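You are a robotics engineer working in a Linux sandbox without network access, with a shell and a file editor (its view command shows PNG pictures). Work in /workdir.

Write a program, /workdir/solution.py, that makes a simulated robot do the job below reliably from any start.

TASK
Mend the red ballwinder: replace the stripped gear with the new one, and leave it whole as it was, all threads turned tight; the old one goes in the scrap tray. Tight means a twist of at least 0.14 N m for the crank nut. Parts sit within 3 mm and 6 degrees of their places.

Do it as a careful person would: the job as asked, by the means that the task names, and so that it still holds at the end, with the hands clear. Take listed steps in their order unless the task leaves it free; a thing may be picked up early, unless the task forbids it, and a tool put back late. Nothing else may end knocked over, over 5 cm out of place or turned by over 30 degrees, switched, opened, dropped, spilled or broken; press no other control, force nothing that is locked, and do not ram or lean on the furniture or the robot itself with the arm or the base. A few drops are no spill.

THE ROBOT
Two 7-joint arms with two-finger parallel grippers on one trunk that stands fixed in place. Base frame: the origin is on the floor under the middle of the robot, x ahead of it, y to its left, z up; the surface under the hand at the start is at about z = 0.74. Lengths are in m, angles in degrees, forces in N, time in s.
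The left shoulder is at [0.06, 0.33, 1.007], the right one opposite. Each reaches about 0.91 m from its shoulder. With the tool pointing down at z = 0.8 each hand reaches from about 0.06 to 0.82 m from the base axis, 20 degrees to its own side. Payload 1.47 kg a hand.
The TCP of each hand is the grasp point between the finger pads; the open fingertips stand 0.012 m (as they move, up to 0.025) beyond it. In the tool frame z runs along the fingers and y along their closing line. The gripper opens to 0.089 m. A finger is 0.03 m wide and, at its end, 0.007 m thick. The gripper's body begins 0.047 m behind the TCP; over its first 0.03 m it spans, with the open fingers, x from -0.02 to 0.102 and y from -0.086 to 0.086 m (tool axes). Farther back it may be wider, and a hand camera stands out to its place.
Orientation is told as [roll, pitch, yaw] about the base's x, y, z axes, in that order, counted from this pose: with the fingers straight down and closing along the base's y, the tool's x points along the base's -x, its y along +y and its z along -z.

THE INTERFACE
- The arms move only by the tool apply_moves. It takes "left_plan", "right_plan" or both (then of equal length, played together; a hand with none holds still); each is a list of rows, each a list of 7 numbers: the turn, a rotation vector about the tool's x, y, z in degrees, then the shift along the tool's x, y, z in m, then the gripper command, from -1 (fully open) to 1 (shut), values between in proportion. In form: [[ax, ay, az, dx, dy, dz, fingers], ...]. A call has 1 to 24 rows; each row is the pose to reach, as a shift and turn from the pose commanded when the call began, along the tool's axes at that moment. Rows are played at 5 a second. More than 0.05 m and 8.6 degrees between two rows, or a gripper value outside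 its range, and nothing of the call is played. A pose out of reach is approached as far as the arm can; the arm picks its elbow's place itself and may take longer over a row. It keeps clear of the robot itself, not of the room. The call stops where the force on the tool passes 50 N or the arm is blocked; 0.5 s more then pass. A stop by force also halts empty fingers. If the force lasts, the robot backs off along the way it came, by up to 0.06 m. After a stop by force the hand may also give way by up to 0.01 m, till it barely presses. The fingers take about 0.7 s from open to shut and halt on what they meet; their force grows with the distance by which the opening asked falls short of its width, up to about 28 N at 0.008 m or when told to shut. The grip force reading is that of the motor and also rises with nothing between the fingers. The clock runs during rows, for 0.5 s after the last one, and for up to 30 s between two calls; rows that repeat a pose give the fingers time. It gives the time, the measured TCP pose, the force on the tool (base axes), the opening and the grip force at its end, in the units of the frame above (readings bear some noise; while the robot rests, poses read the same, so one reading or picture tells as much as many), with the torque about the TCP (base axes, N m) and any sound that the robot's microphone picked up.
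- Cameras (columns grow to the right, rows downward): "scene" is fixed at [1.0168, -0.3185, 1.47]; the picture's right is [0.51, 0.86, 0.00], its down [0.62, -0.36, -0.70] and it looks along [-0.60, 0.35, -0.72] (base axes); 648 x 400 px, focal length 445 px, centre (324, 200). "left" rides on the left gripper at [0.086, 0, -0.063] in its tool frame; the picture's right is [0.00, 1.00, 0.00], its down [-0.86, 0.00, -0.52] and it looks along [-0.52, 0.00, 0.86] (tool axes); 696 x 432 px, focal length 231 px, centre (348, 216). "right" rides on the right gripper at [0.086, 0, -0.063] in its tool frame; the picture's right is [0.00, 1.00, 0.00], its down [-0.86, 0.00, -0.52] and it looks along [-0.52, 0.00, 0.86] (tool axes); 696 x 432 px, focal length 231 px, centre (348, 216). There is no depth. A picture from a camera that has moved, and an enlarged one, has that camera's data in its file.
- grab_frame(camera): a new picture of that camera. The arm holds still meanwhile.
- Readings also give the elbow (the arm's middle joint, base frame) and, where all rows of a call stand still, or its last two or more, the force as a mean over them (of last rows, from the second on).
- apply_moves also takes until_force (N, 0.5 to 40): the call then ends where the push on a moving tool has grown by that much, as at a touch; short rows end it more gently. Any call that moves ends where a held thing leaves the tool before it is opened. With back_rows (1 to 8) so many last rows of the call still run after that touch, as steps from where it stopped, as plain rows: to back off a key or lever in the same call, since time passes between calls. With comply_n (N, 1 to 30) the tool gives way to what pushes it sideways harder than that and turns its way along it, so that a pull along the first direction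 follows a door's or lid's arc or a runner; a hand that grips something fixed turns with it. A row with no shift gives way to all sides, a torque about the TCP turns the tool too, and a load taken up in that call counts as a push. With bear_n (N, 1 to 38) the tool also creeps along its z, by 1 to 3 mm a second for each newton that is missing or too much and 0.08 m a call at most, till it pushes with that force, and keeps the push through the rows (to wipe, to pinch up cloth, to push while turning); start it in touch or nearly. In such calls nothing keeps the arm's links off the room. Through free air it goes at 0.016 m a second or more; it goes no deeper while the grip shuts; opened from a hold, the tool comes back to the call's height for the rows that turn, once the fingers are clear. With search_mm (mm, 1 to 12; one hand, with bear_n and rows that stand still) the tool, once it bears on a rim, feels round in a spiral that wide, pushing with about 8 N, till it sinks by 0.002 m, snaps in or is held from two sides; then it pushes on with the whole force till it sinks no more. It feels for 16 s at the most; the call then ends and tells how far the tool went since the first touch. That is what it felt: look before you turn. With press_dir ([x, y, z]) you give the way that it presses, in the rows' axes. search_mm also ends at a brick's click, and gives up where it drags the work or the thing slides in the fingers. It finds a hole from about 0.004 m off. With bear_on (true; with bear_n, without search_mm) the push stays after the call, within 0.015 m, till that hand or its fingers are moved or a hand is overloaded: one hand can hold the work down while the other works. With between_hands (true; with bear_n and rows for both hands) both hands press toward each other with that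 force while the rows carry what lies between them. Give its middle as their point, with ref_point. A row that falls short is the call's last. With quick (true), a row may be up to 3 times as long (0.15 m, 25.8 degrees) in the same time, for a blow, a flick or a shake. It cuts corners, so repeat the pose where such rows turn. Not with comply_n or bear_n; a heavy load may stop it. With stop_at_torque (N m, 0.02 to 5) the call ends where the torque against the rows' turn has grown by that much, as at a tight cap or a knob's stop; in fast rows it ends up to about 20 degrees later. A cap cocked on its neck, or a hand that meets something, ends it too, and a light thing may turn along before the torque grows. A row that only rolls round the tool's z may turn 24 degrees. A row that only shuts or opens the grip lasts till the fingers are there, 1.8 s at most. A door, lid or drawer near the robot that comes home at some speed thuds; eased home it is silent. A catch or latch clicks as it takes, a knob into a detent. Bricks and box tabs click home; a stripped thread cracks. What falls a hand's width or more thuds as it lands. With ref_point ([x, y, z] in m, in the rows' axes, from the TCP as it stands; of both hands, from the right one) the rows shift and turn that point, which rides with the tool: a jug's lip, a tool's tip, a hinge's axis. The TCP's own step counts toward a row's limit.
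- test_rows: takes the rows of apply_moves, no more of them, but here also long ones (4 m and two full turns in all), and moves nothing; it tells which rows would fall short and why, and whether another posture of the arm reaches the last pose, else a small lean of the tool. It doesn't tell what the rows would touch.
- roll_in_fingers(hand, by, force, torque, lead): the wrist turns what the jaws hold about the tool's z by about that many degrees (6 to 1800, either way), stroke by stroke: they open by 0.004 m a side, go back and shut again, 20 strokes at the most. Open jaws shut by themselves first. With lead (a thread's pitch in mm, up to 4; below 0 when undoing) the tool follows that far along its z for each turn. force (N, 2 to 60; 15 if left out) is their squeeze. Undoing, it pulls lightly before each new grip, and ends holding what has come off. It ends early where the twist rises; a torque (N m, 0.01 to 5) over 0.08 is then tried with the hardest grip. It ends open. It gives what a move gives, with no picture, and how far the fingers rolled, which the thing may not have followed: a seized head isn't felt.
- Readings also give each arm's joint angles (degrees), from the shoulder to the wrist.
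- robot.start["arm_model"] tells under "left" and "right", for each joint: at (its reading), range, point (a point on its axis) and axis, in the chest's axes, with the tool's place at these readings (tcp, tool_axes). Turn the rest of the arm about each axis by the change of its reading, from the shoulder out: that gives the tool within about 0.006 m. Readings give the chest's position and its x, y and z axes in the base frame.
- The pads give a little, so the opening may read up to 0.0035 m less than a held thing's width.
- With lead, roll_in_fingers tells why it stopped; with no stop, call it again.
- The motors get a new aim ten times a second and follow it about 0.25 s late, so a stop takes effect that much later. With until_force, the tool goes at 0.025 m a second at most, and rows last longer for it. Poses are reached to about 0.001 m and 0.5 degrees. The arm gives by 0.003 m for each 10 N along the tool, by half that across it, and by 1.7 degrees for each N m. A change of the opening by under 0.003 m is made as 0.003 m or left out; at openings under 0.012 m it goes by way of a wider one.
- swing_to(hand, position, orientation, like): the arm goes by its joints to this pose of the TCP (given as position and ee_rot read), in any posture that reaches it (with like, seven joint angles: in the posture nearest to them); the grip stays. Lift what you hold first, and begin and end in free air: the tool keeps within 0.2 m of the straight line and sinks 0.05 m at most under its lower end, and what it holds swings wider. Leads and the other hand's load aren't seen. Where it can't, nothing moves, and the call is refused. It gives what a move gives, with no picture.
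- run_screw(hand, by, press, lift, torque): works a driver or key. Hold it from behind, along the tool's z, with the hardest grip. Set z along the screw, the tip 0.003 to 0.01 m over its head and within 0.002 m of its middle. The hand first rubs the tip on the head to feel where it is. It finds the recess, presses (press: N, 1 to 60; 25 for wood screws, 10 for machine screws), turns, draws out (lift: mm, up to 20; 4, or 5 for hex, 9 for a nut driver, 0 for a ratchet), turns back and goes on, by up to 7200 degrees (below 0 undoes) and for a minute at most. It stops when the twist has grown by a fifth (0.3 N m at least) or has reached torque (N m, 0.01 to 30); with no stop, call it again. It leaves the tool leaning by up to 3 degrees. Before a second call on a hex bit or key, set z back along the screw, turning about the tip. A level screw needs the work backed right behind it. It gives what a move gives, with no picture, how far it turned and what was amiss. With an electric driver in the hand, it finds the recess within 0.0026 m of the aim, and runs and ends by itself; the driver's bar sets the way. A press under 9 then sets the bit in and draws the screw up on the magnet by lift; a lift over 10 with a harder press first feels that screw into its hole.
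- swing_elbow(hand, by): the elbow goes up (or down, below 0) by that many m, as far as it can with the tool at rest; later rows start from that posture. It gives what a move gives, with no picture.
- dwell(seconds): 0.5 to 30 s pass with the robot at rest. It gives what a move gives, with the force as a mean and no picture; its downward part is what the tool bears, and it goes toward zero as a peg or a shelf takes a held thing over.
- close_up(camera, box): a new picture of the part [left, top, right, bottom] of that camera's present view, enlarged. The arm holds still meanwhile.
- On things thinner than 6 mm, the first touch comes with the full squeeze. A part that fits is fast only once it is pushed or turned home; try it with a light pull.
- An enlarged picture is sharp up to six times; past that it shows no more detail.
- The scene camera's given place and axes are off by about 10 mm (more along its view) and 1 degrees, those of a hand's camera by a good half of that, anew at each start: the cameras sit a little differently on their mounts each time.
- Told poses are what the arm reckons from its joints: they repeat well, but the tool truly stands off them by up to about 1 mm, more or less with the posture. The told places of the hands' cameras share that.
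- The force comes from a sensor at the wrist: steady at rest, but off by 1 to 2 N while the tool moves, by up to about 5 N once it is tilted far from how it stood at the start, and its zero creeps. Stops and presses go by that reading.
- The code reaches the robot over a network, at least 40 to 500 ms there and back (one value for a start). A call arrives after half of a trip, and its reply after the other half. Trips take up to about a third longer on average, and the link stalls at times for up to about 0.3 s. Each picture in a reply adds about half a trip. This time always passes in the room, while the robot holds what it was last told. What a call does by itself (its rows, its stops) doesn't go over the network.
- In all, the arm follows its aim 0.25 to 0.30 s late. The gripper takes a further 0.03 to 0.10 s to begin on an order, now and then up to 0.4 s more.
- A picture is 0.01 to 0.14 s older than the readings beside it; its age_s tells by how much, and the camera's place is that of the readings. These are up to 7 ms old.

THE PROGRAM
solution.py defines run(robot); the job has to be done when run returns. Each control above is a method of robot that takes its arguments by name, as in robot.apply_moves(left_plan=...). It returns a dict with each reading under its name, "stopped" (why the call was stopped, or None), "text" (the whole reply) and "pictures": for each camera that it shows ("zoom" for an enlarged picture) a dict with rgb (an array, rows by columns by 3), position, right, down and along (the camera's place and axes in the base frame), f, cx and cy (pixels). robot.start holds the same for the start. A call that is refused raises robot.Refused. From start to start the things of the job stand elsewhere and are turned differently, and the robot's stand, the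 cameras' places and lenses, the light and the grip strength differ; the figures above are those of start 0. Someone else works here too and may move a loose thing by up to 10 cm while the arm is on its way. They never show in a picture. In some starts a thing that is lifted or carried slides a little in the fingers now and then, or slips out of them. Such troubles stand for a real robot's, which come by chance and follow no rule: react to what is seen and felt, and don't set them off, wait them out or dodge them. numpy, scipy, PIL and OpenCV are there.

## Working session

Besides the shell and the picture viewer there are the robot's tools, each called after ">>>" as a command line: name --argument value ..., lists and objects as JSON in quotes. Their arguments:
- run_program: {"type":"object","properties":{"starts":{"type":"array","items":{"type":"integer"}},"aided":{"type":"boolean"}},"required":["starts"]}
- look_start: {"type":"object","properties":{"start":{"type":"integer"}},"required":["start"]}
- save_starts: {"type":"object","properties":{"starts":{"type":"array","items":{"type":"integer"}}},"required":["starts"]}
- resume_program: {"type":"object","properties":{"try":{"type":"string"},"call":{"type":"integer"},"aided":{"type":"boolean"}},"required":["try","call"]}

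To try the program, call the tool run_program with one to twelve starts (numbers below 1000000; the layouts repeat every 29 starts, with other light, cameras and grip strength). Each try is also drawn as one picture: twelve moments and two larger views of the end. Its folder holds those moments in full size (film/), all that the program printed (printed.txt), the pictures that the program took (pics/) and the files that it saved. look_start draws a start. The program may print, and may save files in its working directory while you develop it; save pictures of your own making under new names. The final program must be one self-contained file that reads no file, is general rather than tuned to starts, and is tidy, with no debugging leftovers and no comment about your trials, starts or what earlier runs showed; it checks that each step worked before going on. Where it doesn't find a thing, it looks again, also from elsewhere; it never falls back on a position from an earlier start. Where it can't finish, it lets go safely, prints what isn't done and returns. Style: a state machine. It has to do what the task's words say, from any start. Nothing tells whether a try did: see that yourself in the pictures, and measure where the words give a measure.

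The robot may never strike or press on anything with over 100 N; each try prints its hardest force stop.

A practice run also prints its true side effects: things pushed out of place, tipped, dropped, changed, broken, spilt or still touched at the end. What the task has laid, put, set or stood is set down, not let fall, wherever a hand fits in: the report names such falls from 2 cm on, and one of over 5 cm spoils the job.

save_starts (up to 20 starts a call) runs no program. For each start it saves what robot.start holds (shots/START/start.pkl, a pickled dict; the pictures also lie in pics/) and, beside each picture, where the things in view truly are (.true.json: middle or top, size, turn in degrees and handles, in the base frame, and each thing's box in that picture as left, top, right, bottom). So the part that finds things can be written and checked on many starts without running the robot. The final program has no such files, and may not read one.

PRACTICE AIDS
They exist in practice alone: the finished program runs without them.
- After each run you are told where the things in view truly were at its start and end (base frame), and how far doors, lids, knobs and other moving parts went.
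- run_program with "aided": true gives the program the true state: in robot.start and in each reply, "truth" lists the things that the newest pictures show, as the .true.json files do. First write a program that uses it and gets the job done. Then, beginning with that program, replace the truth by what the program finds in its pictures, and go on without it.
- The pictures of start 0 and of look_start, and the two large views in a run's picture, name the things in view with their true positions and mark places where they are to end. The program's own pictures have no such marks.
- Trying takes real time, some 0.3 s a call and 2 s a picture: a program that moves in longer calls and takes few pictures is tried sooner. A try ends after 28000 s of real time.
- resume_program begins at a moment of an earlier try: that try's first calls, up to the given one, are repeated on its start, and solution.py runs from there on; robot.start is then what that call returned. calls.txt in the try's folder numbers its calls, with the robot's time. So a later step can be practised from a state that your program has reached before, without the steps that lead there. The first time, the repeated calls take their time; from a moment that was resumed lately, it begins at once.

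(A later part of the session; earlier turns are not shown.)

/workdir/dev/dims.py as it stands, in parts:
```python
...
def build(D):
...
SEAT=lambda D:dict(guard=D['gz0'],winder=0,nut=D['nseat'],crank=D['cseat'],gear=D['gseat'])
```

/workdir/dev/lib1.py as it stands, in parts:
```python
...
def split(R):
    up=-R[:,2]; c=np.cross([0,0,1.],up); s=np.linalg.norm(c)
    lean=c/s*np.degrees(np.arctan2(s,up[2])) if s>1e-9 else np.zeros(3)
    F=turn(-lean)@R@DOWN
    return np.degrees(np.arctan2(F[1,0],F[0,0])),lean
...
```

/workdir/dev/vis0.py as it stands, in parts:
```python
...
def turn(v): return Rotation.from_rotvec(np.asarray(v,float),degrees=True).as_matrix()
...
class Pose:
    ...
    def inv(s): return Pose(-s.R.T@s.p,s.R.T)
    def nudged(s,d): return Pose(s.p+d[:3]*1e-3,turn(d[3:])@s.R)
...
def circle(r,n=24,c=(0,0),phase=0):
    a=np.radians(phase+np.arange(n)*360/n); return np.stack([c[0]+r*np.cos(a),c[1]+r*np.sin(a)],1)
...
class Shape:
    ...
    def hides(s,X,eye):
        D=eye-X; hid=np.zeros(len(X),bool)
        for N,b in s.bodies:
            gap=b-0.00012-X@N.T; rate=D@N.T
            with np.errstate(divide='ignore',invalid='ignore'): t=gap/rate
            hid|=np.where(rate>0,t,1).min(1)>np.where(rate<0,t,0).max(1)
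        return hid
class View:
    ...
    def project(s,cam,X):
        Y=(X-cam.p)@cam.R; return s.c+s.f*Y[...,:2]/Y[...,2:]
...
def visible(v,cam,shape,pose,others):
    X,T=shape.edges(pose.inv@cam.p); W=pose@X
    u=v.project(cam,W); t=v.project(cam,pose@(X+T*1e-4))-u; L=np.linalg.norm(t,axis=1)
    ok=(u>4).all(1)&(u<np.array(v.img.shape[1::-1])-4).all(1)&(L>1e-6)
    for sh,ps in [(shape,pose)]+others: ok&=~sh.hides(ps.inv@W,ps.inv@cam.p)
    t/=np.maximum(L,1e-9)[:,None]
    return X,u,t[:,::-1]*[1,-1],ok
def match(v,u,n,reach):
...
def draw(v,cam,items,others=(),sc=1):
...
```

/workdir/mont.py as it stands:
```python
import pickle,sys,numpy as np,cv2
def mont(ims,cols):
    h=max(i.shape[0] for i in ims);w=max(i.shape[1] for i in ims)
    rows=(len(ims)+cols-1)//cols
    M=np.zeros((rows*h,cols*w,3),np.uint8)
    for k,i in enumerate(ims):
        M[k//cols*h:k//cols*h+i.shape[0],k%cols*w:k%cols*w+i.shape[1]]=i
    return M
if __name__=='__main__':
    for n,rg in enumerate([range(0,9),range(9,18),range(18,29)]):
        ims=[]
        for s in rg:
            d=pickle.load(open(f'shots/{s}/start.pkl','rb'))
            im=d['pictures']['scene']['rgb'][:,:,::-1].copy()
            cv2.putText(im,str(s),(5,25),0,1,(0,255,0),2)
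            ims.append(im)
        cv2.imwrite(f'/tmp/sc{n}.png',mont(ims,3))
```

```bash
cd /workdir && cat dev/e6.py && cat tab.py && python3 tab.py | head -80
```

```text
def run(robot):
    t0=time.time()
    L=Link(robot); A={h:Arm(L,h) for h in ('left','right')}
    T=truth(robot.start)
    for a in A.values():
        a.swing([0.52,0.2*a.sign,1.02],0); a.show('swing'); print(a.joints(a.p,0))
    print('real',time.time()-t0)
    for a in A.values():
        P=a.pic('over_'+a.side); T.update(truth(P))
    print('real',time.time()-t0)
    for a in A.values():
        a.move([0.45,0.45*a.sign,1.08],axes(40*a.sign+a.azimuth([0.45,0.45*a.sign]))); a.show('park')
    nut=np.array(T['crank nut']['centre']); G=np.array(T['gear guard']['centre'])
    near=lambda X: A['left' if X[1]>0 else 'right']
    a=near(nut); az=a.azimuth(nut); u=np.array([np.cos(np.radians(az)),np.sin(np.radians(az)),0])
    for i,(psi,z,back) in enumerate([(40,0.96,0.06),(40,0.9,0.01),(130,0.9,0.01),(220,0.9,0.01),(310,0.9,0.01),(310,0.94,0.05)]):
        psi=psi if a.sign>0 else 360-psi
        a.move(np.array([*nut[:2],z])-u*back,axes(az+psi)); a.show('cal')
        P=a.snap(f'cal{i}',G,0.065)
    print('real',time.time()-t0,P['keys'])
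    for d in ([0,0,-0.01],[0.02,0,0],[0,0.03,0],[-0.03,-0.03,0.01]):
        p=a.aim[0]+d; R=a.aim[1]; a.move(p,R); a.settle(p,R,5,0.0002,True); print()
    print('real',time.time()-t0)
    N=np.array(T['new gear']['centre']); b=near(N)
    if b is not a: a.move([0.45,0.45*a.sign,1.08],axes(40*a.sign+a.azimuth([0.45,0.45*a.sign])))
    az=b.azimuth(N); u=np.array([np.cos(np.radians(az)),np.sin(np.radians(az)),0])
    for i,(psi,z,back) in enumerate([(40,0.93,0.07),(40,0.88,0.02),(160,0.88,0.02),(280,0.88,0.02)]):
        psi=psi if b.sign>0 else 360-psi
        b.move(np.array([*N[:2],z])-u*back,axes(az+psi)); b.show('ng')
        P=b.snap(f'ng{i}',N,0.05)
    print('real',time.time()-t0)
import json,pickle,glob
for s in range(29):
    T={}
    for c in ['scene','left','right']:
        for t in json.load(open(f'shots/{s}/pics/000_{c}.true.json'))['things']:
            if 'centre' in t: T[t['name']]=t
    d=pickle.load(open(f'shots/{s}/start.pkl','rb'))
    print(s,'cam',d['pictures']['scene']['position'],d['pictures']['scene']['f'],d['pictures']['left']['f'],'L',d['left_position'],'R',d['right_position'],d['chest position'])
    for n,t in T.items():
        print('    ',n,t['centre'],t.get('size'),t.get('yaw'),t.get('tilt'),t.get('foot_top_z'))
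0 cam [ 1.0168 -0.3185  1.47  ] 445.0 231.3 L [0.3794, 0.0973, 1.1039] R [0.4538, -0.2325, 1.0367] [0.0002, -0.0, 1.0069]
     ballwinder base [0.572, -0.045, 0.798] [0.2, 0.09, 0.116] 55.0 0 [0.74, 0.856]
     new gear [0.601, 0.236, 0.765] [0.049, 0.049, 0.032] -50.0 0 [0.749, 0.781]
     gear guard [0.552, -0.074, 0.78] [0.111, 0.054, 0.008] 55.0 0 [0.776, 0.784]
     ballwinder crank [0.562, -0.092, 0.81] [0.032, 0.07, 0.049] 55.0 2 [0.785, 0.836]
     crank nut [0.547, -0.082, 0.81] [0.026, 0.026, 0.015] 55.0 0 [0.803, 0.818]
     scrap tray [0.648, -0.279, 0.75] [0.1, 0.1, 0.02] 88.0 0 [0.74, 0.76]
     small yellow t-shirt [0.678, -0.47, 0.751] None None None None
1 cam [ 0.7022 -0.5071  1.3931] 413.5 231.3 L [0.3609, 0.2896, 1.083] R [0.3759, -0.1085, 1.0764] [-0.0, -0.0001, 1.0069]
     ballwinder base [0.693, 0.15, 0.798] [0.2, 0.09, 0.116] 85.0 0 [0.74, 0.856]
     new gear [0.568, 0.404, 0.763] [0.049, 0.049, 0.032] -89.0 18 [0.738, 0.787]
     gear guard [0.69, 0.115, 0.78] [0.111, 0.054, 0.008] 85.0 0 [0.776, 0.784]
     ballwinder crank [0.708, 0.103, 0.81] [0.032, 0.07, 0.049] 85.0 2 [0.785, 0.836]
     crank nut [0.689, 0.105, 0.81] [0.026, 0.026, 0.015] 85.0 0 [0.803, 0.818]
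     stripped gear [0.689, 0.105, 0.779] [0.049, 0.049, 0.032] 85.0 0 [0.763, 0.795]
     repair board [0.64, 0.379, 0.751] [0.11, 0.11, 0.023] 103.0 0 [0.74, 0.763]
2 cam [ 1.2101 -0.1487  1.8394] 549.5 231.3 L [0.3666, 0.1378, 1.1088] R [0.3993, -0.2339, 1.1022] [0.0001, -0.0001, 1.007]
     ballwinder base [0.609, -0.048, 0.798] [0.2, 0.09, 0.116] 66.0 0 [0.74, 0.856]
     new gear [0.638, 0.236, 0.765] [0.049, 0.049, 0.032] 111.0 0 [0.749, 0.781]
     gear guard [0.595, -0.08, 0.78] [0.111, 0.054, 0.008] 66.0 0 [0.776, 0.784]
     ballwinder crank [0.608, -0.097, 0.81] [0.032, 0.07, 0.049] 66.0 2 [0.785, 0.836]
     crank nut [0.591, -0.089, 0.81] [0.026, 0.026, 0.015] 66.0 0 [0.803, 0.818]
     stripped gear [0.591, -0.089, 0.779] [0.049, 0.049, 0.032] 66.0 0 [0.763, 0.795]
     scrap tray [0.633, -0.278, 0.75] [0.1, 0.1, 0.02] 99.0 0 [0.74, 0.76]
3 cam [0.9669 0.5472 1.3294] 430.1 231.3 L [0.3618, 0.1505, 1.1118] R [0.3716, -0.1228, 1.0819] [0.0, 0.0001, 1.0071]
     ballwinder base [0.579, 0.035, 0.798] [0.2, 0.09, 0.116] -77.0 0 [0.74, 0.856]
     new gear [0.666, -0.309, 0.762] [0.049, 0.049, 0.032] -147.0 16 [0.738, 0.786]
     gear guard [0.571, 0.069, 0.78] [0.111, 0.054, 0.008] -77.0 0 [0.776, 0.784]
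     ballwinder crank [0.55, 0.074, 0.81] [0.032, 0.07, 0.049] -77.0 2 [0.785, 0.836]
     crank nut [0.569, 0.079, 0.81] [0.026, 0.026, 0.015] -77.0 0 [0.803, 0.818]
     stripped gear [0.569, 0.079, 0.779] [0.049, 0.049, 0.032] -77.0 0 [0.763, 0.795]
4 cam [ 1.0342 -0.4541  1.3214] 509.4 231.3 L [0.4286, 0.1746, 1.0531] R [0.3729, -0.1185, 1.1069] [-0.0, -0.0001, 1.007]
     ballwinder base [0.695, 0.025, 0.798] [0.2, 0.09, 0.116] 59.0 0 [0.74, 0.856]
     new gear [0.662, 0.261, 0.765] [0.049, 0.049, 0.032] -125.0 0 [0.749, 0.781]
     gear guard [0.676, -0.005, 0.78] [0.111, 0.054, 0.008] 59.0 0 [0.776, 0.784]
     ballwinder crank [0.687, -0.023, 0.81] [0.032, 0.07, 0.049] 59.0 2 [0.785, 0.836]
     crank nut [0.671, -0.013, 0.81] [0.026, 0.026, 0.015] 59.0 0 [0.803, 0.818]
     stripped gear [0.671, -0.013, 0.779] [0.049, 0.049, 0.032] 59.0 0 [0.763, 0.795]
     repair board [0.637, 0.23, 0.751] [0.11, 0.11, 0.023] 94.0 0 [0.74, 0.763]
5 cam [0.924  0.4938 1.4181] 448.2 231.3 L [0.3568, 0.162, 1.1037] R [0.4179, -0.1985, 1.0485] [-0.0, 0.0001, 1.0071]
     ballwinder base [0.643, 0.015, 0.798] [0.2, 0.09, 0.116] 103.0 0 [0.74, 0.856]
     new gear [0.679, 0.217, 0.765] [0.049, 0.049, 0.032] 33.0 0 [0.749, 0.781]
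     gear guard [0.651, -0.019, 0.78] [0.111, 0.054, 0.008] 103.0 0 [0.776, 0.784]
     ballwinder crank [0.672, -0.024, 0.81] [0.032, 0.07, 0.049] 103.0 2 [0.785, 0.836]
     crank nut [0.653, -0.029, 0.81] [0.026, 0.026, 0.015] 103.0 0 [0.803, 0.818]
     stripped gear [0.653, -0.028, 0.779] [0.049, 0.049, 0.032] 103.0 0 [0.763, 0.795]
6 cam [0.8386 0.9691 1.702 ] 549.5 231.3 L [0.3327, 0.2054, 1.1421] R [0.3782, -0.1014, 1.0968] [-0.0, 0.0001, 1.007]
     ballwinder base [0.701, 0.112, 0.798] [0.2, 0.09, 0.116] 113.0 0 [0.74, 0.856]
     new gear [0.588, 0.429, 0.765] [0.049, 0.049, 0.032] -179.0 0 [0.749, 0.781]
     gear guard [0.715, 0.08, 0.78] [0.111, 0.054, 0.008] 113.0 0 [0.776, 0.784]
     ballwinder crank [0.737, 0.078, 0.81] [0.032, 0.07, 0.049] 113.0 2 [0.785, 0.836]
     crank nut [0.719, 0.071, 0.81] [0.026, 0.026, 0.015] 113.0 0 [0.803, 0.818]
     stripped gear [0.719, 0.071, 0.779] [0.049, 0.049, 0.032] 113.0 0 [0.763, 0.795]
7 cam [ 1.1463 -0.1899  1.4428] 471.4 231.3 L [0.4235, 0.187, 1.0357] R [0.3972, -0.237, 1.0622] [-0.0002, 0.0, 1.007]
     ballwinder base [0.577, -0.03, 0.798] [0.2, 0.09, 0.116] 61.0 0 [0.74, 0.856]
     new gear [0.715, 0.259, 0.765] [0.049, 0.049, 0.032] 66.0 0 [0.749, 0.781]
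     gear guard [0.56, -0.061, 0.78] [0.111, 0.054, 0.008] 61.0 0 [0.776, 0.784]
     ballwinder crank [0.572, -0.078, 0.81] [0.032, 0.07, 0.049] 61.0 2 [0.785, 0.836]
     crank nut [0.555, -0.069, 0.81] [0.026, 0.026, 0.015] 61.0 0 [0.803, 0.818]
     stripped gear [0.555, -0.069, 0.779] [0.049, 0.049, 0.032] 61.0 0 [0.763, 0.795]
     repair board [0.696, 0.208, 0.751] [0.11, 0.11, 0.023] 84.0 0 [0.74, 0.763]
     scrap tray [0.693, -0.257, 0.75] [0.1, 0.1, 0.02] 70.0 0 [0.74, 0.76]
8 cam [ 1.1714 -0.2776  1.441 ] 404.0 231.3 L [0.3819, 0.0887, 1.1276] R [0.4009, -0.2316, 1.0957] [-0.0, 0.0, 1.007]
     ballwinder base [0.659, -0.051, 0.798] [0.2, 0.09, 0.116] 122.0 0 [0.74, 0.856]
     new gear [0.747, 0.204, 0.764] [0.049, 0.049, 0.032] 157.0 22 [0.737, 0.79]
     gear guard [0.678, -0.081, 0.78] [0.111, 0.054, 0.008] 122.0 0 [0.776, 0.784]
     ballwinder crank [0.699, -0.079, 0.81] [0.032, 0.07, 0.049] 122.0 2 [0.785, 0.836]
     crank nut [0.683, -0.089, 0.81] [0.026, 0.026, 0.015] 122.0 0 [0.803, 0.818]
     stripped gear [0.683, -0.089, 0.779] [0.049, 0.049, 0.032] 122.0 0 [0.763, 0.795]
9 cam [0.6866 0.3952 1.5005] 444.9 231.3 L [0.3799, 0.0926, 1.1195] R [0.4037, -0.2263, 1.0642] [-0.0001, 0.0001, 1.0069]
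     ballwinder base [0.622, -0.039, 0.798] [0.2, 0.09, 0.116] 71.0 0 [0.74, 0.856]
     new gear [0.648, 0.124, 0.765] [0.049, 0.049, 0.032] 45.0 0 [0.749, 0.781]
     gear guard [0.611, -0.072, 0.78] [0.111, 0.054, 0.008] 71.0 0 [0.776, 0.784]
     ballwinder crank [0.626, -0.088, 0.81] [0.032, 0.07, 0.049] 71.0 2 [0.785, 0.836]
     crank nut [0.608, -0.081, 0.81] [0.026, 0.026, 0.015] 71.0 0 [0.803, 0.818]
     scrap tray [0.673, -0.28, 0.75] [0.1, 0.1, 0.02] 113.0 0 [0.74, 0.76]
10 cam [1.1054 0.0041 1.5735] 468.4 231.3 L [0.4043, 0.2243, 1.0492] R [0.3682, -0.1323, 1.1194] [-0.0001, 0.0, 1.0069]
     ballwinder base [0.699, 0.037, 0.798] [0.2, 0.09, 0.116] 36.0 0 [0.74, 0.856]
     new gear [0.777, 0.277, 0.765] [0.049, 0.049, 0.032] 82.0 0 [0.749, 0.781]
     gear guard [0.67, 0.016, 0.78] [0.111, 0.054, 0.008] 36.0 0 [0.776, 0.784]Traceback (most recent call last):
  File "/workdir/tab.py", line 10, in <module>
    print('    ',n,t['centre'],t.get('size'),t.get('yaw'),t.get('tilt'),t.get('foot_top_z'))
    ~~~~~^^^^^^^^^^^^^^^^^^^^^^^^^^^^^^^^^^^^^^^^^^^^^^^^^^^^^^^^^^^^^^^^^^^^^^^^^^^^^^^^^^^
BrokenPipeError: [Errno 32] Broken pipe
```

```bash
cd /workdir && cat m.py; ls runs/010_start1 runs/007_start0 | head -120; python3 m.py 3 0.9 runs/010_start1/my_over_left.png runs/010_start1/my_over_right.png runs/010_start1/my_cal0.png runs/010_start1/my_cal1.png runs/010_start1/my_cal2.png runs/010_start1/my_cal3.png runs/010_start1/my_ng0.png runs/010_start1/my_ng1.png runs/010_start1/my_ng2.png
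```

```text
import sys,cv2
from mont import mont
cols=int(sys.argv[1]); sc=float(sys.argv[2])
ims=[]
for f in sys.argv[3:]:
    i=cv2.imread(f)
    if i is None: continue
    i=cv2.resize(i,None,fx=sc,fy=sc,interpolation=cv2.INTER_AREA if sc<1 else cv2.INTER_CUBIC)
    cv2.putText(i,'/'.join(f.split('/')[-2:])[-34:],(3,14),0,0.5,(0,255,0),1); ims.append(i)
cv2.imwrite('/tmp/m.png',mont(ims,cols))
runs/007_start0:
calls.txt
film
film.png
my_bare1.pkl
my_bare1.png
my_bare1_full.pkl
my_bare1_full.png
my_bare1s.pkl
my_bare1s.png
my_bare1s_full.pkl
my_bare1s_full.png
my_bare2.pkl
my_bare2.png
my_bare2_full.pkl
my_bare2_full.png
my_bare2t.pkl
my_bare2t.png
my_bare2t_full.pkl
my_bare2t_full.png
my_bare3.pkl
my_bare3.png
my_bare3_full.pkl
my_bare3_full.png
my_bare3s.pkl
my_bare3s.png
my_bare3s_full.pkl
my_bare3s_full.png
my_bare3t.pkl
my_bare3t.png
my_bare3t_full.pkl
my_bare3t_full.png
my_bare4.pkl
my_bare4.png
my_bare4_full.pkl
my_bare4_full.png
my_bare4s.pkl
my_bare4s.png
my_bare4s_full.pkl
my_bare4s_full.png
my_bare4t.pkl
my_bare4t.png
my_bare4t_full.pkl
my_bare4t_full.png
my_cr0.pkl
my_cr0.png
my_cr0_full.pkl
my_cr0_full.png
my_cr_in.pkl
my_cr_in.png
my_cr_in_full.pkl
my_cr_in_full.png
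my_crank_t.pkl
my_crank_t.png
my_crank_t_full.pkl
my_crank_t_full.png
my_crank_ts.pkl
my_crank_ts.png
my_crank_ts_full.pkl
my_crank_ts_full.png
my_ge0.pkl
my_ge0.png
my_ge0_full.pkl
my_ge0_full.png
my_ge_in.pkl
my_ge_in.png
my_ge_in_full.pkl
my_ge_in_full.png
my_gu0.pkl
my_gu0.png
my_gu0_full.pkl
my_gu0_full.png
my_gu_in.pkl
my_gu_in.png
my_gu_in_full.pkl
my_gu_in_full.png
my_guard_t.pkl
my_guard_t.png
my_guard_t_full.pkl
my_guard_t_full.png
my_nut_in.pkl
my_nut_in.png
my_nut_in_full.pkl
my_nut_in_full.png
my_old_t.pkl
my_old_t.png
my_old_t_full.pkl
my_old_t_full.png
pics
printed.txt
solution.py

runs/010_start1:
calls.txt
film
film.png
my_cal0.pkl
my_cal0.png
my_cal1.pkl
my_cal1.png
my_cal2.pkl
my_cal2.png
my_cal3.pkl
my_cal3.png
my_cal4.pkl
my_cal4.png
my_cal5.pkl
my_cal5.png
my_ng0.pkl
my_ng0.png
my_ng1.pkl
my_ng1.png
my_ng2.pkl
my_ng2.png
my_ng3.pkl
my_ng3.png
my_over_left.pkl
my_over_left.png
my_over_right.pkl
my_over_right.png
```

View /tmp/m.png

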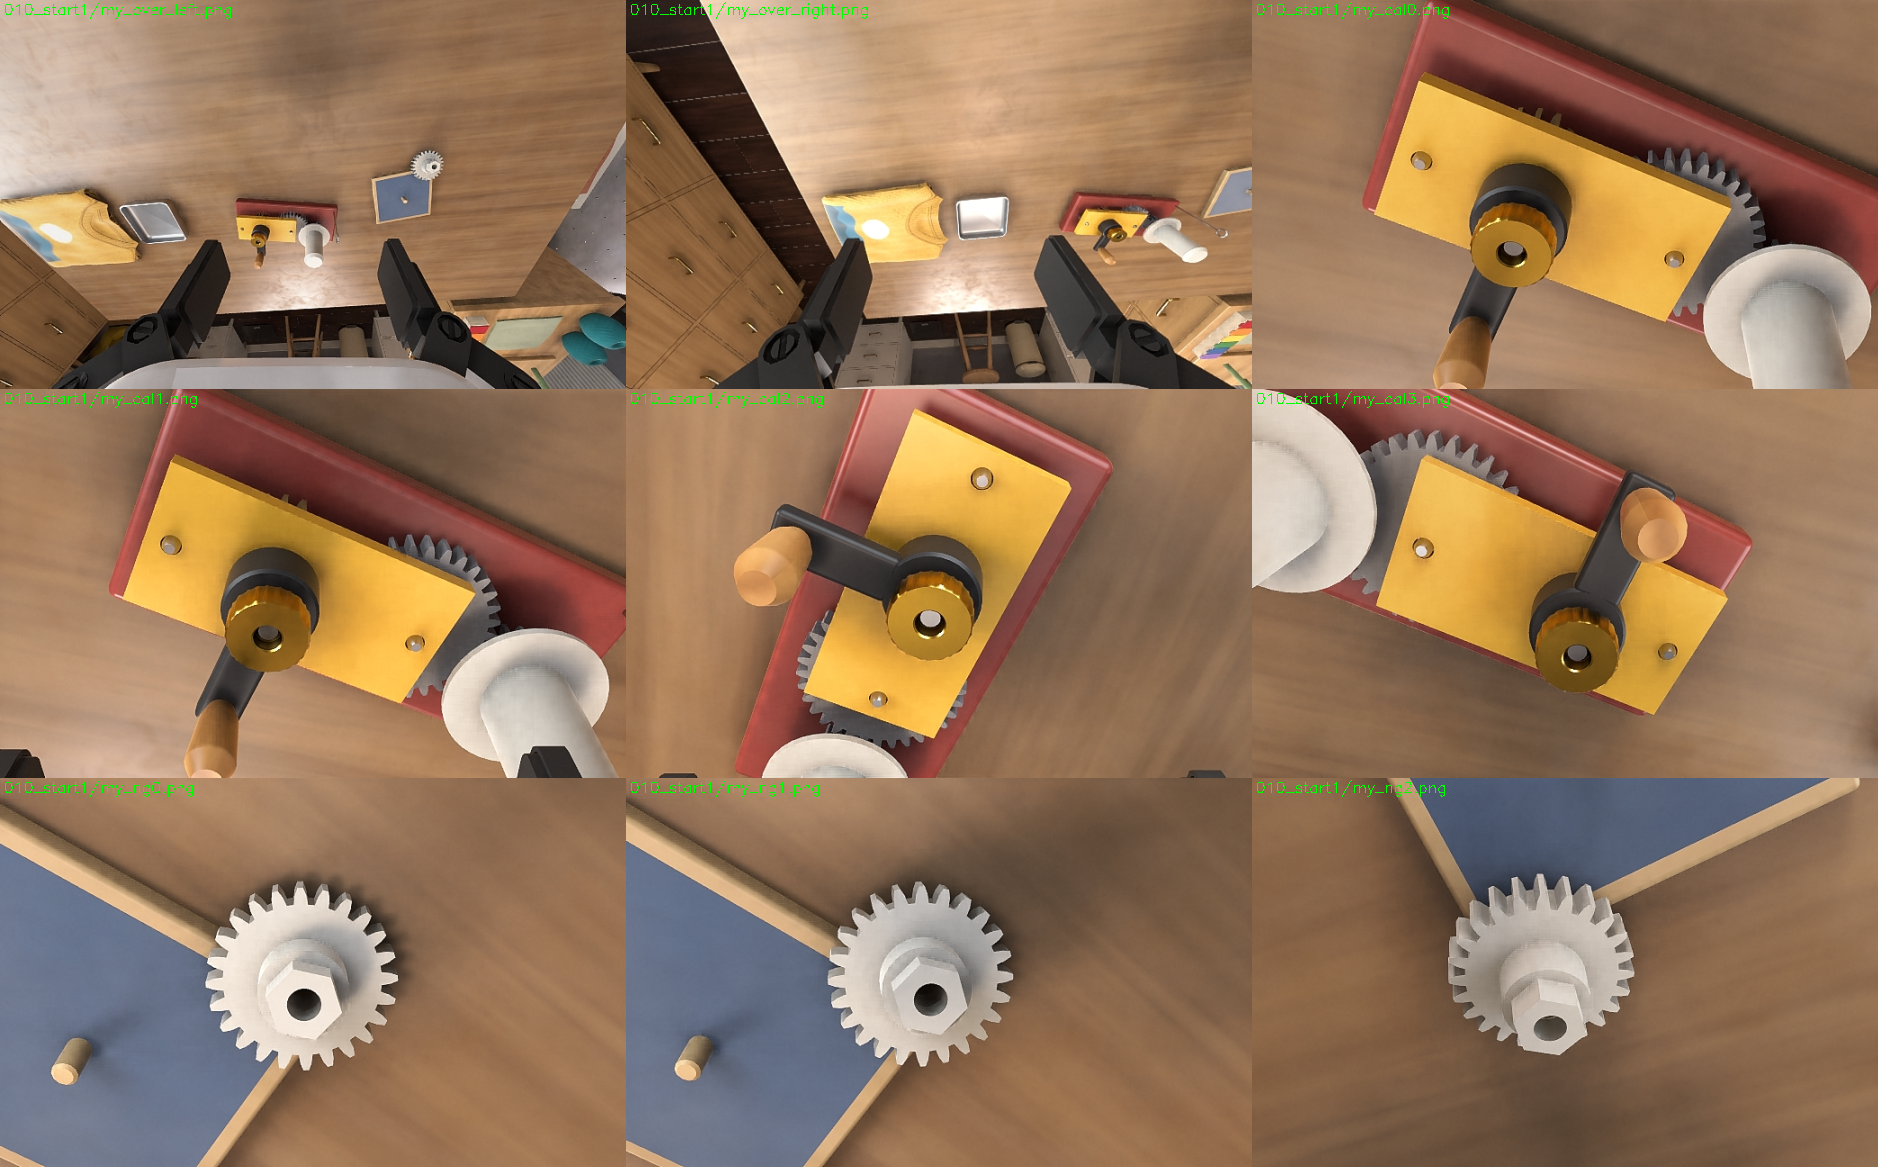

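```bash
cd /workdir/runs/007_start0 && python3 ../../m.py 4 0.68 my_nut_in.png my_bare1.png my_bare1s.png my_cr_in.png my_crank_t.png my_crank_ts.png my_bare2.png my_bare2t.png my_gu_in.png my_guard_t.png my_bare3.png my_bare3t.png my_bare3s.png my_ge_in.png my_old_t.png my_bare4.png my_bare4t.png my_bare4s.png my_cr0.png my_ge0.png 2>&1 || (cd /workdir; echo fail)
```

```text
(no output)
```

View /tmp/m.png

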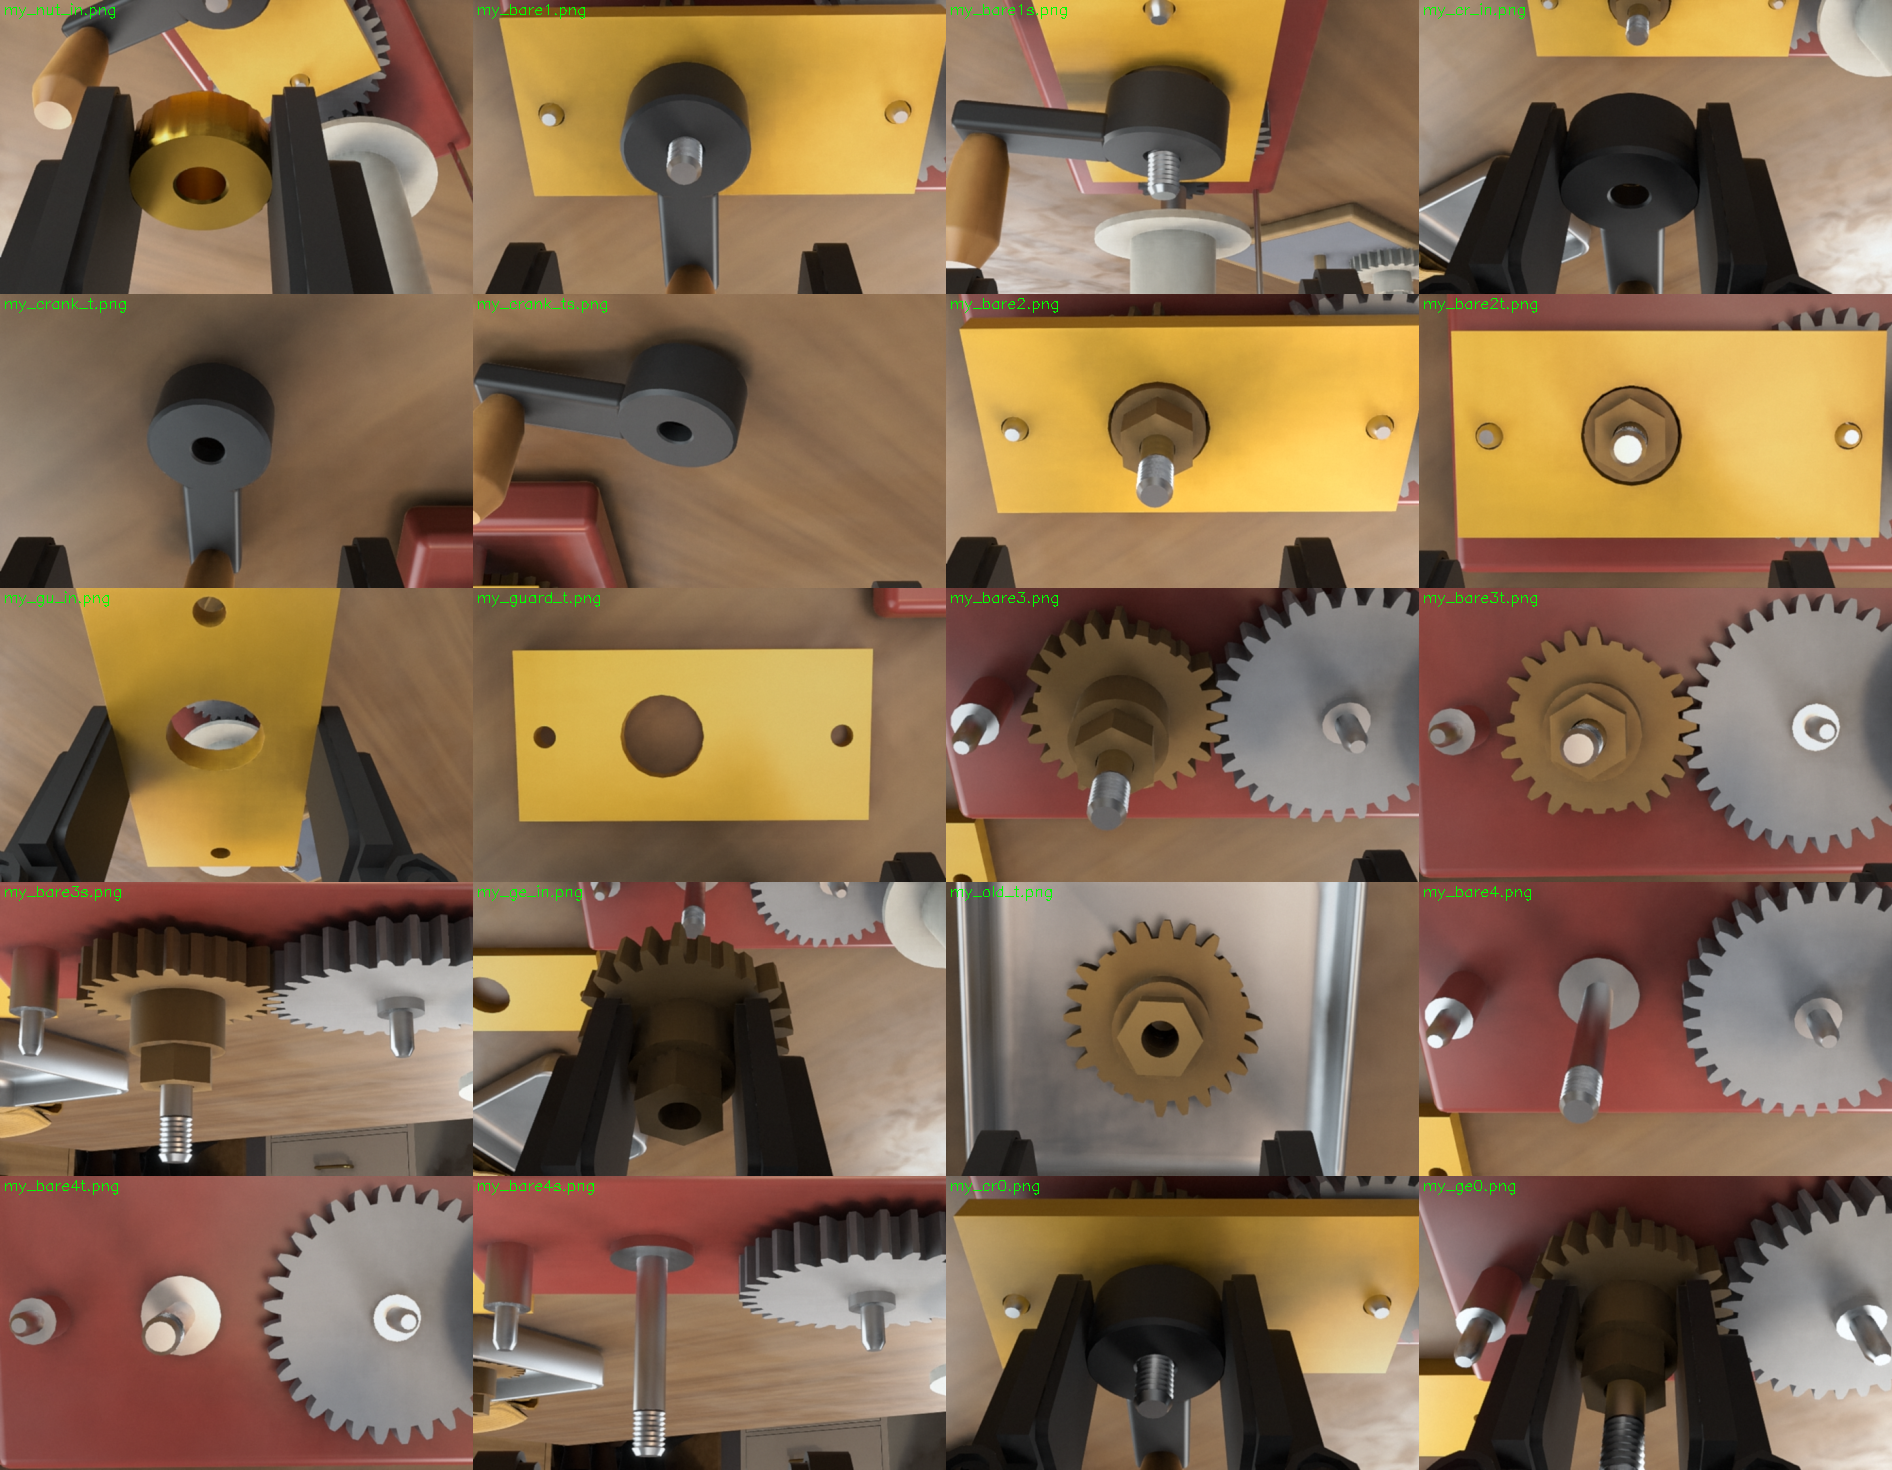

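```bash
cd /workdir/dev && cat > fit0.py <<'EOF'
from dims import *
import time
def edge_maps(img):
    img=cv2.GaussianBlur(img,(0,0),0.8)
    norm=1/(img.mean(2,keepdims=True)+40)
    gx=cv2.Sobel(img,cv2.CV_32F,1,0,scale=.25)*norm; gy=cv2.Sobel(img,cv2.CV_32F,0,1,scale=.25)*norm
    xx,xy,yy=(gx*gx).sum(2),(gx*gy).sum(2),(gy*gy).sum(2)
    a=np.radians(np.arange(12)*15)
    g=[np.sqrt(np.maximum(xx*np.sin(t)**2-2*xy*np.sin(t)*np.cos(t)+yy*np.cos(t)**2,0)) for t in a]
    tot=np.sqrt(xx+yy)
    return [(np.tanh(tot/0.2)*(k/(tot+1e-6))**6).astype(np.float32) for k in g]
def sweep(v,cam,shape,centre,half,turns,res,keep=5,npts=110):
    n=int(half/res); m=int(np.abs(shape.X).max()*1.5/res)+2
    g=np.arange(-n-m,n+m+1)*res; x,y=np.meshgrid(g+centre[0],g+centre[1])
    layers={}; best=np.zeros((2*n+1,)*2,np.float32); which=np.zeros(best.shape,int)
    for k,R in enumerate(turns):
        pose=Pose(centre,R); X=shape.X; T=shape.T@R.T
        ok=(np.abs(T[:,2])<.5)&~shape.hides(X,pose.inv@cam.p)
        i=np.flatnonzero(ok); i=i[np.linspace(0,len(i)-1,min(npts,len(i))).astype(int)]
        W=X[i]@R.T; score=np.zeros_like(best)
        for (a,b),l,o in zip(np.rint(W[:,:2]/res).astype(int)+m,np.rint(W[:,2]/0.002).astype(int),np.rint(np.degrees(np.arctan2(T[i,1],T[i,0]))/15).astype(int)%12):
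            if l not in layers:
                layers[l]=edge_maps(v.flat(cam,np.stack([x,y,np.full_like(x,centre[2]+l*0.002)],-1)))
            score+=layers[l][o][b:b+2*n+1,a:a+2*n+1]
        score/=len(i); which[score>best]=k; best=np.maximum(best,score)
    out=[]
    for _ in range(keep):
        b,a=np.unravel_index(best.argmax(),best.shape)
        out.append((float(best[b,a]),Pose(np.array(centre)+[(a-n)*res,(b-n)*res,0],turns[which[b,a]])))
        cv2.circle(best,(int(a),int(b)),int(max(3,0.006/res)),0,-1)
    return out
def flat(s,cam,W):
    U=s.project(cam,W); c=np.array(U.shape[:2])//2
    k=np.linalg.norm(U[c[0],c[1]+1]-U[c[0],c[1]])
    img=cv2.GaussianBlur(s.img,(0,0),0.4*k) if k>2 else s.img
    U=(U-0.5).astype(np.float32)
    return cv2.remap(img,U[...,0],U[...,1],cv2.INTER_LINEAR,borderMode=cv2.BORDER_REPLICATE)
View.flat=flat
def Z(a): return turn([0,0,a])
def load(f):
    P=pickle.load(open(f,'rb')); v=View(P); v.name='/'.join(f.split('/')[-2:]).replace('my_','').replace('.pkl',''); 
    if 'tool' in P: v.tool=Pose(*P['tool'])
    return v
def fit(v,cam,items,pose,sig=(20,20,20,20,20,20),reaches=(12,8,5,3,3),others=(),pivot=(0,0,0)):
    """items: list of (shape, local pose) riding on pose"""
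    d=np.zeros(6); sig=np.array(sig,float); pv=Pose(pivot)
    at=lambda d:(pose@pv).nudged(d)@pv.inv
    for reach in reaches:
        cur=at(d); Xs,Q,N,Wt=[],[],[],[]
        for i,(sh,lp) in enumerate(items):
            X,u,n,ok=visible(v,cam,sh,cur@lp,[(a,cur@b) for j,(a,b) in enumerate(items) if j!=i]+list(others))
            if not ok.any(): continue
            off,w=match(v,u[ok],n[ok],reach)
            Xs.append(lp@X[ok]); Q.append(u[ok]+off[:,None]*n[ok]); N.append(n[ok]); Wt.append(w)
        X,Q,N,Wt=map(np.concatenate,(Xs,Q,N,Wt))
        res=lambda d:((v.project(cam,at(d)@X)-Q)*N).sum(1)
        r=res(d); J=np.stack([(res(d+e*0.01)-r)/0.01 for e in np.eye(6)],1); step=np.zeros(6)
        for c in (reach*.6,reach*.4,reach*.25,reach*.2):
            w=Wt/(1+((r+J@step)/c)**2)**2
            step=-np.linalg.solve((J.T*w)@J+np.diag(1/sig**2),(J.T*w)@r+d/sig**2)
        d=d+step; r=r+J@step
    return at(d),float(np.mean(Wt*np.exp(-(r/1.5)**2))),len(r)
EOF
cat > t2.py <<'EOF'
from fit0 import *
sys.path.insert(0,'..'); from mont import mont
M=build(D); S=SEAT(D)
ims=[]
for f in sorted(glob.glob('../runs/010_start*/my_cal*.pkl')):
    v=load(f); T={t['name']:t for t in v.P['truth'] if 'centre' in t}
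    c=np.array(T['crank nut']['centre'] if 'crank nut' in T else T['gear guard']['centre']); c[2]=0.776
    t=time.time(); cand=sweep(v,v.told,M['guard'],c,0.03,[Z(a) for a in range(0,360,3)],0.002); t1=time.time()-t
    best=None
    for s,p in cand[:3]:
        items=[(M['guard'],Pose())]; 
        q=fit(v,v.told,items,p,reaches=(20,14,10,6,4,3,3),others=[(M[k],p@Pose([0,0,(S[k]-S['guard'])*1e-3])) for k in ('crank','nut','winder')])
        if best is None or q[1]>best[1]: best=q
    p=best[0]
    print(v.name,'%.2f %.2f'%(cand[0][0],cand[1][0]),(p.p-c)*1000,'%.1f %.1f'%(p.yaw,p.tilt),T['gear guard']['yaw'],'%.2f'%best[1],'%.2fs %.2fs'%(t1,time.time()-t))
    if len(ims)<6: ims.append(draw(v,v.told,[(M[k],p@Pose([0,0,(S[k]-S['guard'])*1e-3])) for k in ('guard','crank','nut','winder')]))
cv2.imwrite('/tmp/m.png',mont(ims,3))
EOF
python3 t2.py
```

```text
010_start1/cal0 0.73 0.68 [10.772  -0.9949 -7.6438] 85.7 0.3 85.0 0.95 0.17s 0.27s
010_start1/cal1 0.68 0.62 [10.3773 -2.0541 -8.7524] 85.7 0.5 85.0 0.96 0.14s 0.29s
010_start1/cal2 0.68 0.68 [ 4.7788 28.4545 -7.7977] -94.5 2.1 85.0 0.85 0.14s 0.28s
010_start1/cal3 0.62 0.58 [-8.1566  3.1392 -8.1586] 85.6 5.0 85.0 0.69 0.11s 0.17s
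010_start1/cal4 0.65 0.63 [-1.8769 -9.1662 -9.2761] 85.5 0.8 85.0 0.83 0.08s 0.15s
010_start1/cal5 0.73 0.67 [-1.8705 -9.3331 -8.3297] 85.5 0.7 85.0 0.96 0.07s 0.13s
010_start10/cal0 0.77 0.70 [ 1.0338 -3.0014  2.5639] 35.8 0.7 36.0 0.90 0.07s 0.13s
010_start10/cal1 0.75 0.73 [ 1.5989 -3.2715  2.6489] 35.7 0.6 36.0 0.85 0.07s 0.13s
010_start10/cal2 0.63 0.60 [ 3.757  -0.392   4.4558] 35.8 3.9 36.0 0.68 0.07s 0.12s
010_start10/cal3 0.69 0.65 [-0.6443  2.3155  2.5578] 35.8 0.3 36.0 0.85 0.06s 0.12s
010_start10/cal4 0.74 0.66 [-2.4351 -1.3297  2.9735] 35.7 0.5 36.0 0.91 0.06s 0.12s
010_start10/cal5 0.74 0.68 [-2.4467 -1.2204  2.9017] 35.7 0.7 36.0 0.91 0.07s 0.13s
010_start16/cal0 0.68 0.64 [-2.0945 -2.4299 10.469 ] -3.8 0.3 -3.0 0.84 0.06s 0.12s
010_start16/cal1 0.61 0.60 [-1.6532 -2.539  10.6018] -3.9 0.2 -3.0 0.89 0.06s 0.12s
010_start16/cal2 0.54 0.52 [ 2.1791 -2.5365 11.1631] -3.8 0.7 -3.0 0.82 0.07s 0.13s
010_start16/cal3 0.62 0.56 [ 1.9136  1.0565 11.0424] -3.9 0.5 -3.0 0.88 0.07s 0.13s
010_start16/cal4 0.58 0.58 [-2.6789 -3.0669  2.1783] -3.9 17.7 -3.0 0.70 0.06s 0.13s
010_start16/cal5 0.68 0.59 [-1.8199  1.0182 10.9498] -3.7 0.7 -3.0 0.85 0.07s 0.13s
010_start25/cal0 0.76 0.69 [4.927  2.0809 3.1563] 141.7 0.8 142.0 0.91 0.07s 0.13s
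010_start25/cal1 0.72 0.66 [4.695  2.2186 1.4375] 141.9 4.8 142.0 0.74 0.11s 0.18s
010_start25/cal2 0.67 0.63 [ 2.8205 -2.9077  3.1603] 141.8 4.6 142.0 0.64 0.06s 0.12s
010_start25/cal3 0.72 0.72 [-2.9537 -1.9689  2.0922] 141.8 1.6 142.0 0.79 0.07s 0.13s
010_start25/cal4 0.73 0.65 [-1.4769  4.3553  2.021 ] 141.9 0.7 142.0 0.90 0.07s 0.12s
010_start25/cal5 0.75 0.69 [-1.8517  4.566   2.5083] 141.8 0.6 142.0 0.91 0.07s 0.12s
010_start28/cal0 0.68 0.63 [-1.0121 -1.3554 -0.2949] -108.1 0.1 -108.0 0.88 0.06s 0.12s
010_start28/cal1 0.68 0.65 [-1.3621 -2.0219 -0.7459] -108.0 0.3 -108.0 0.83 0.07s 0.12s
010_start28/cal2 0.73 0.68 [ 1.8321 -2.3501 -1.2949] -108.2 0.6 -108.0 0.92 0.07s 0.12s
010_start28/cal3 0.79 0.73 [ 2.1587  0.9374 -1.2834] -108.0 0.5 -108.0 0.94 0.09s 0.20s
010_start28/cal4 0.74 0.71 [-0.4168  0.996  -1.9178] -108.2 4.9 -108.0 0.73 0.07s 0.13s
010_start28/cal5 0.70 0.66 [ 1.006  -0.0336 -5.43  ] -108.6 10.6 -108.0 0.62 0.07s 0.13s
010_start3/cal0 0.58 0.51 [-2.6572  1.5936 10.4215] -77.1 1.0 -77.0 0.84 0.07s 0.13s
010_start3/cal1 0.52 0.51 [ 3.0825  5.6438 -1.4987] -76.8 20.0 -77.0 0.66 0.06s 0.11s
010_start3/cal2 0.62 0.56 [-2.0433 -2.014   9.8842] -76.9 0.4 -77.0 0.77 0.07s 0.13s
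010_start3/cal3 0.64 0.61 [ 2.0084 -1.3858  9.6083] -76.8 1.0 -77.0 0.83 0.07s 0.13s
010_start3/cal4 0.64 0.61 [1.7271 2.0249 9.4717] -76.9 0.6 -77.0 0.89 0.07s 0.13s
010_start3/cal5 0.67 0.64 [ 0.6341  2.8103 10.1786] -76.8 0.7 -77.0 0.74 0.07s 0.12s
010_start6/cal0 0.74 0.68 [4.0124 5.6147 1.478 ] 113.4 0.7 113.0 0.91 0.07s 0.13s
010_start6/cal1 0.71 0.64 [4.7577 5.6439 1.3164] 113.5 0.8 113.0 0.90 0.06s 0.12s
010_start6/cal2 0.69 0.69 [-6.14    5.1908  1.4401] 113.5 0.4 113.0 0.92 0.07s 0.12s
010_start6/cal3 0.61 0.61 [-5.5973 -5.9504  2.0065] 113.5 1.0 113.0 0.83 0.07s 0.13s
010_start6/cal4 0.67 0.61 [ 5.3991 -5.6128  1.5788] 113.5 0.2 113.0 0.91 0.07s 0.13s
010_start6/cal5 0.68 0.63 [ 5.1209 -5.2988  1.2137] 113.5 0.4 113.0 0.86 0.07s 0.13s
010_start8/cal0 0.73 0.63 [-6.1446  1.6789 11.8381] 122.4 0.3 122.0 0.84 0.07s 0.13s
010_start8/cal1 0.64 0.56 [-4.713   1.7712  8.3828] 122.7 10.4 122.0 0.79 0.07s 0.13s
010_start8/cal2 0.55 0.54 [-0.174   5.4553  9.4927] 122.7 8.3 122.0 0.74 0.07s 0.13s
010_start8/cal3 0.60 0.56 [ 4.9744 -0.4666 11.2166] 122.7 4.0 122.0 0.70 0.07s 0.13s
010_start8/cal4 0.63 0.56 [ 1.3433 -3.6955  5.9444] 122.7 14.3 122.0 0.75 0.07s 0.13s
010_start8/cal5 0.67 0.61 [-1.3811 -5.2651 12.1269] 122.7 0.8 122.0 0.85 0.07s 0.13s
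```

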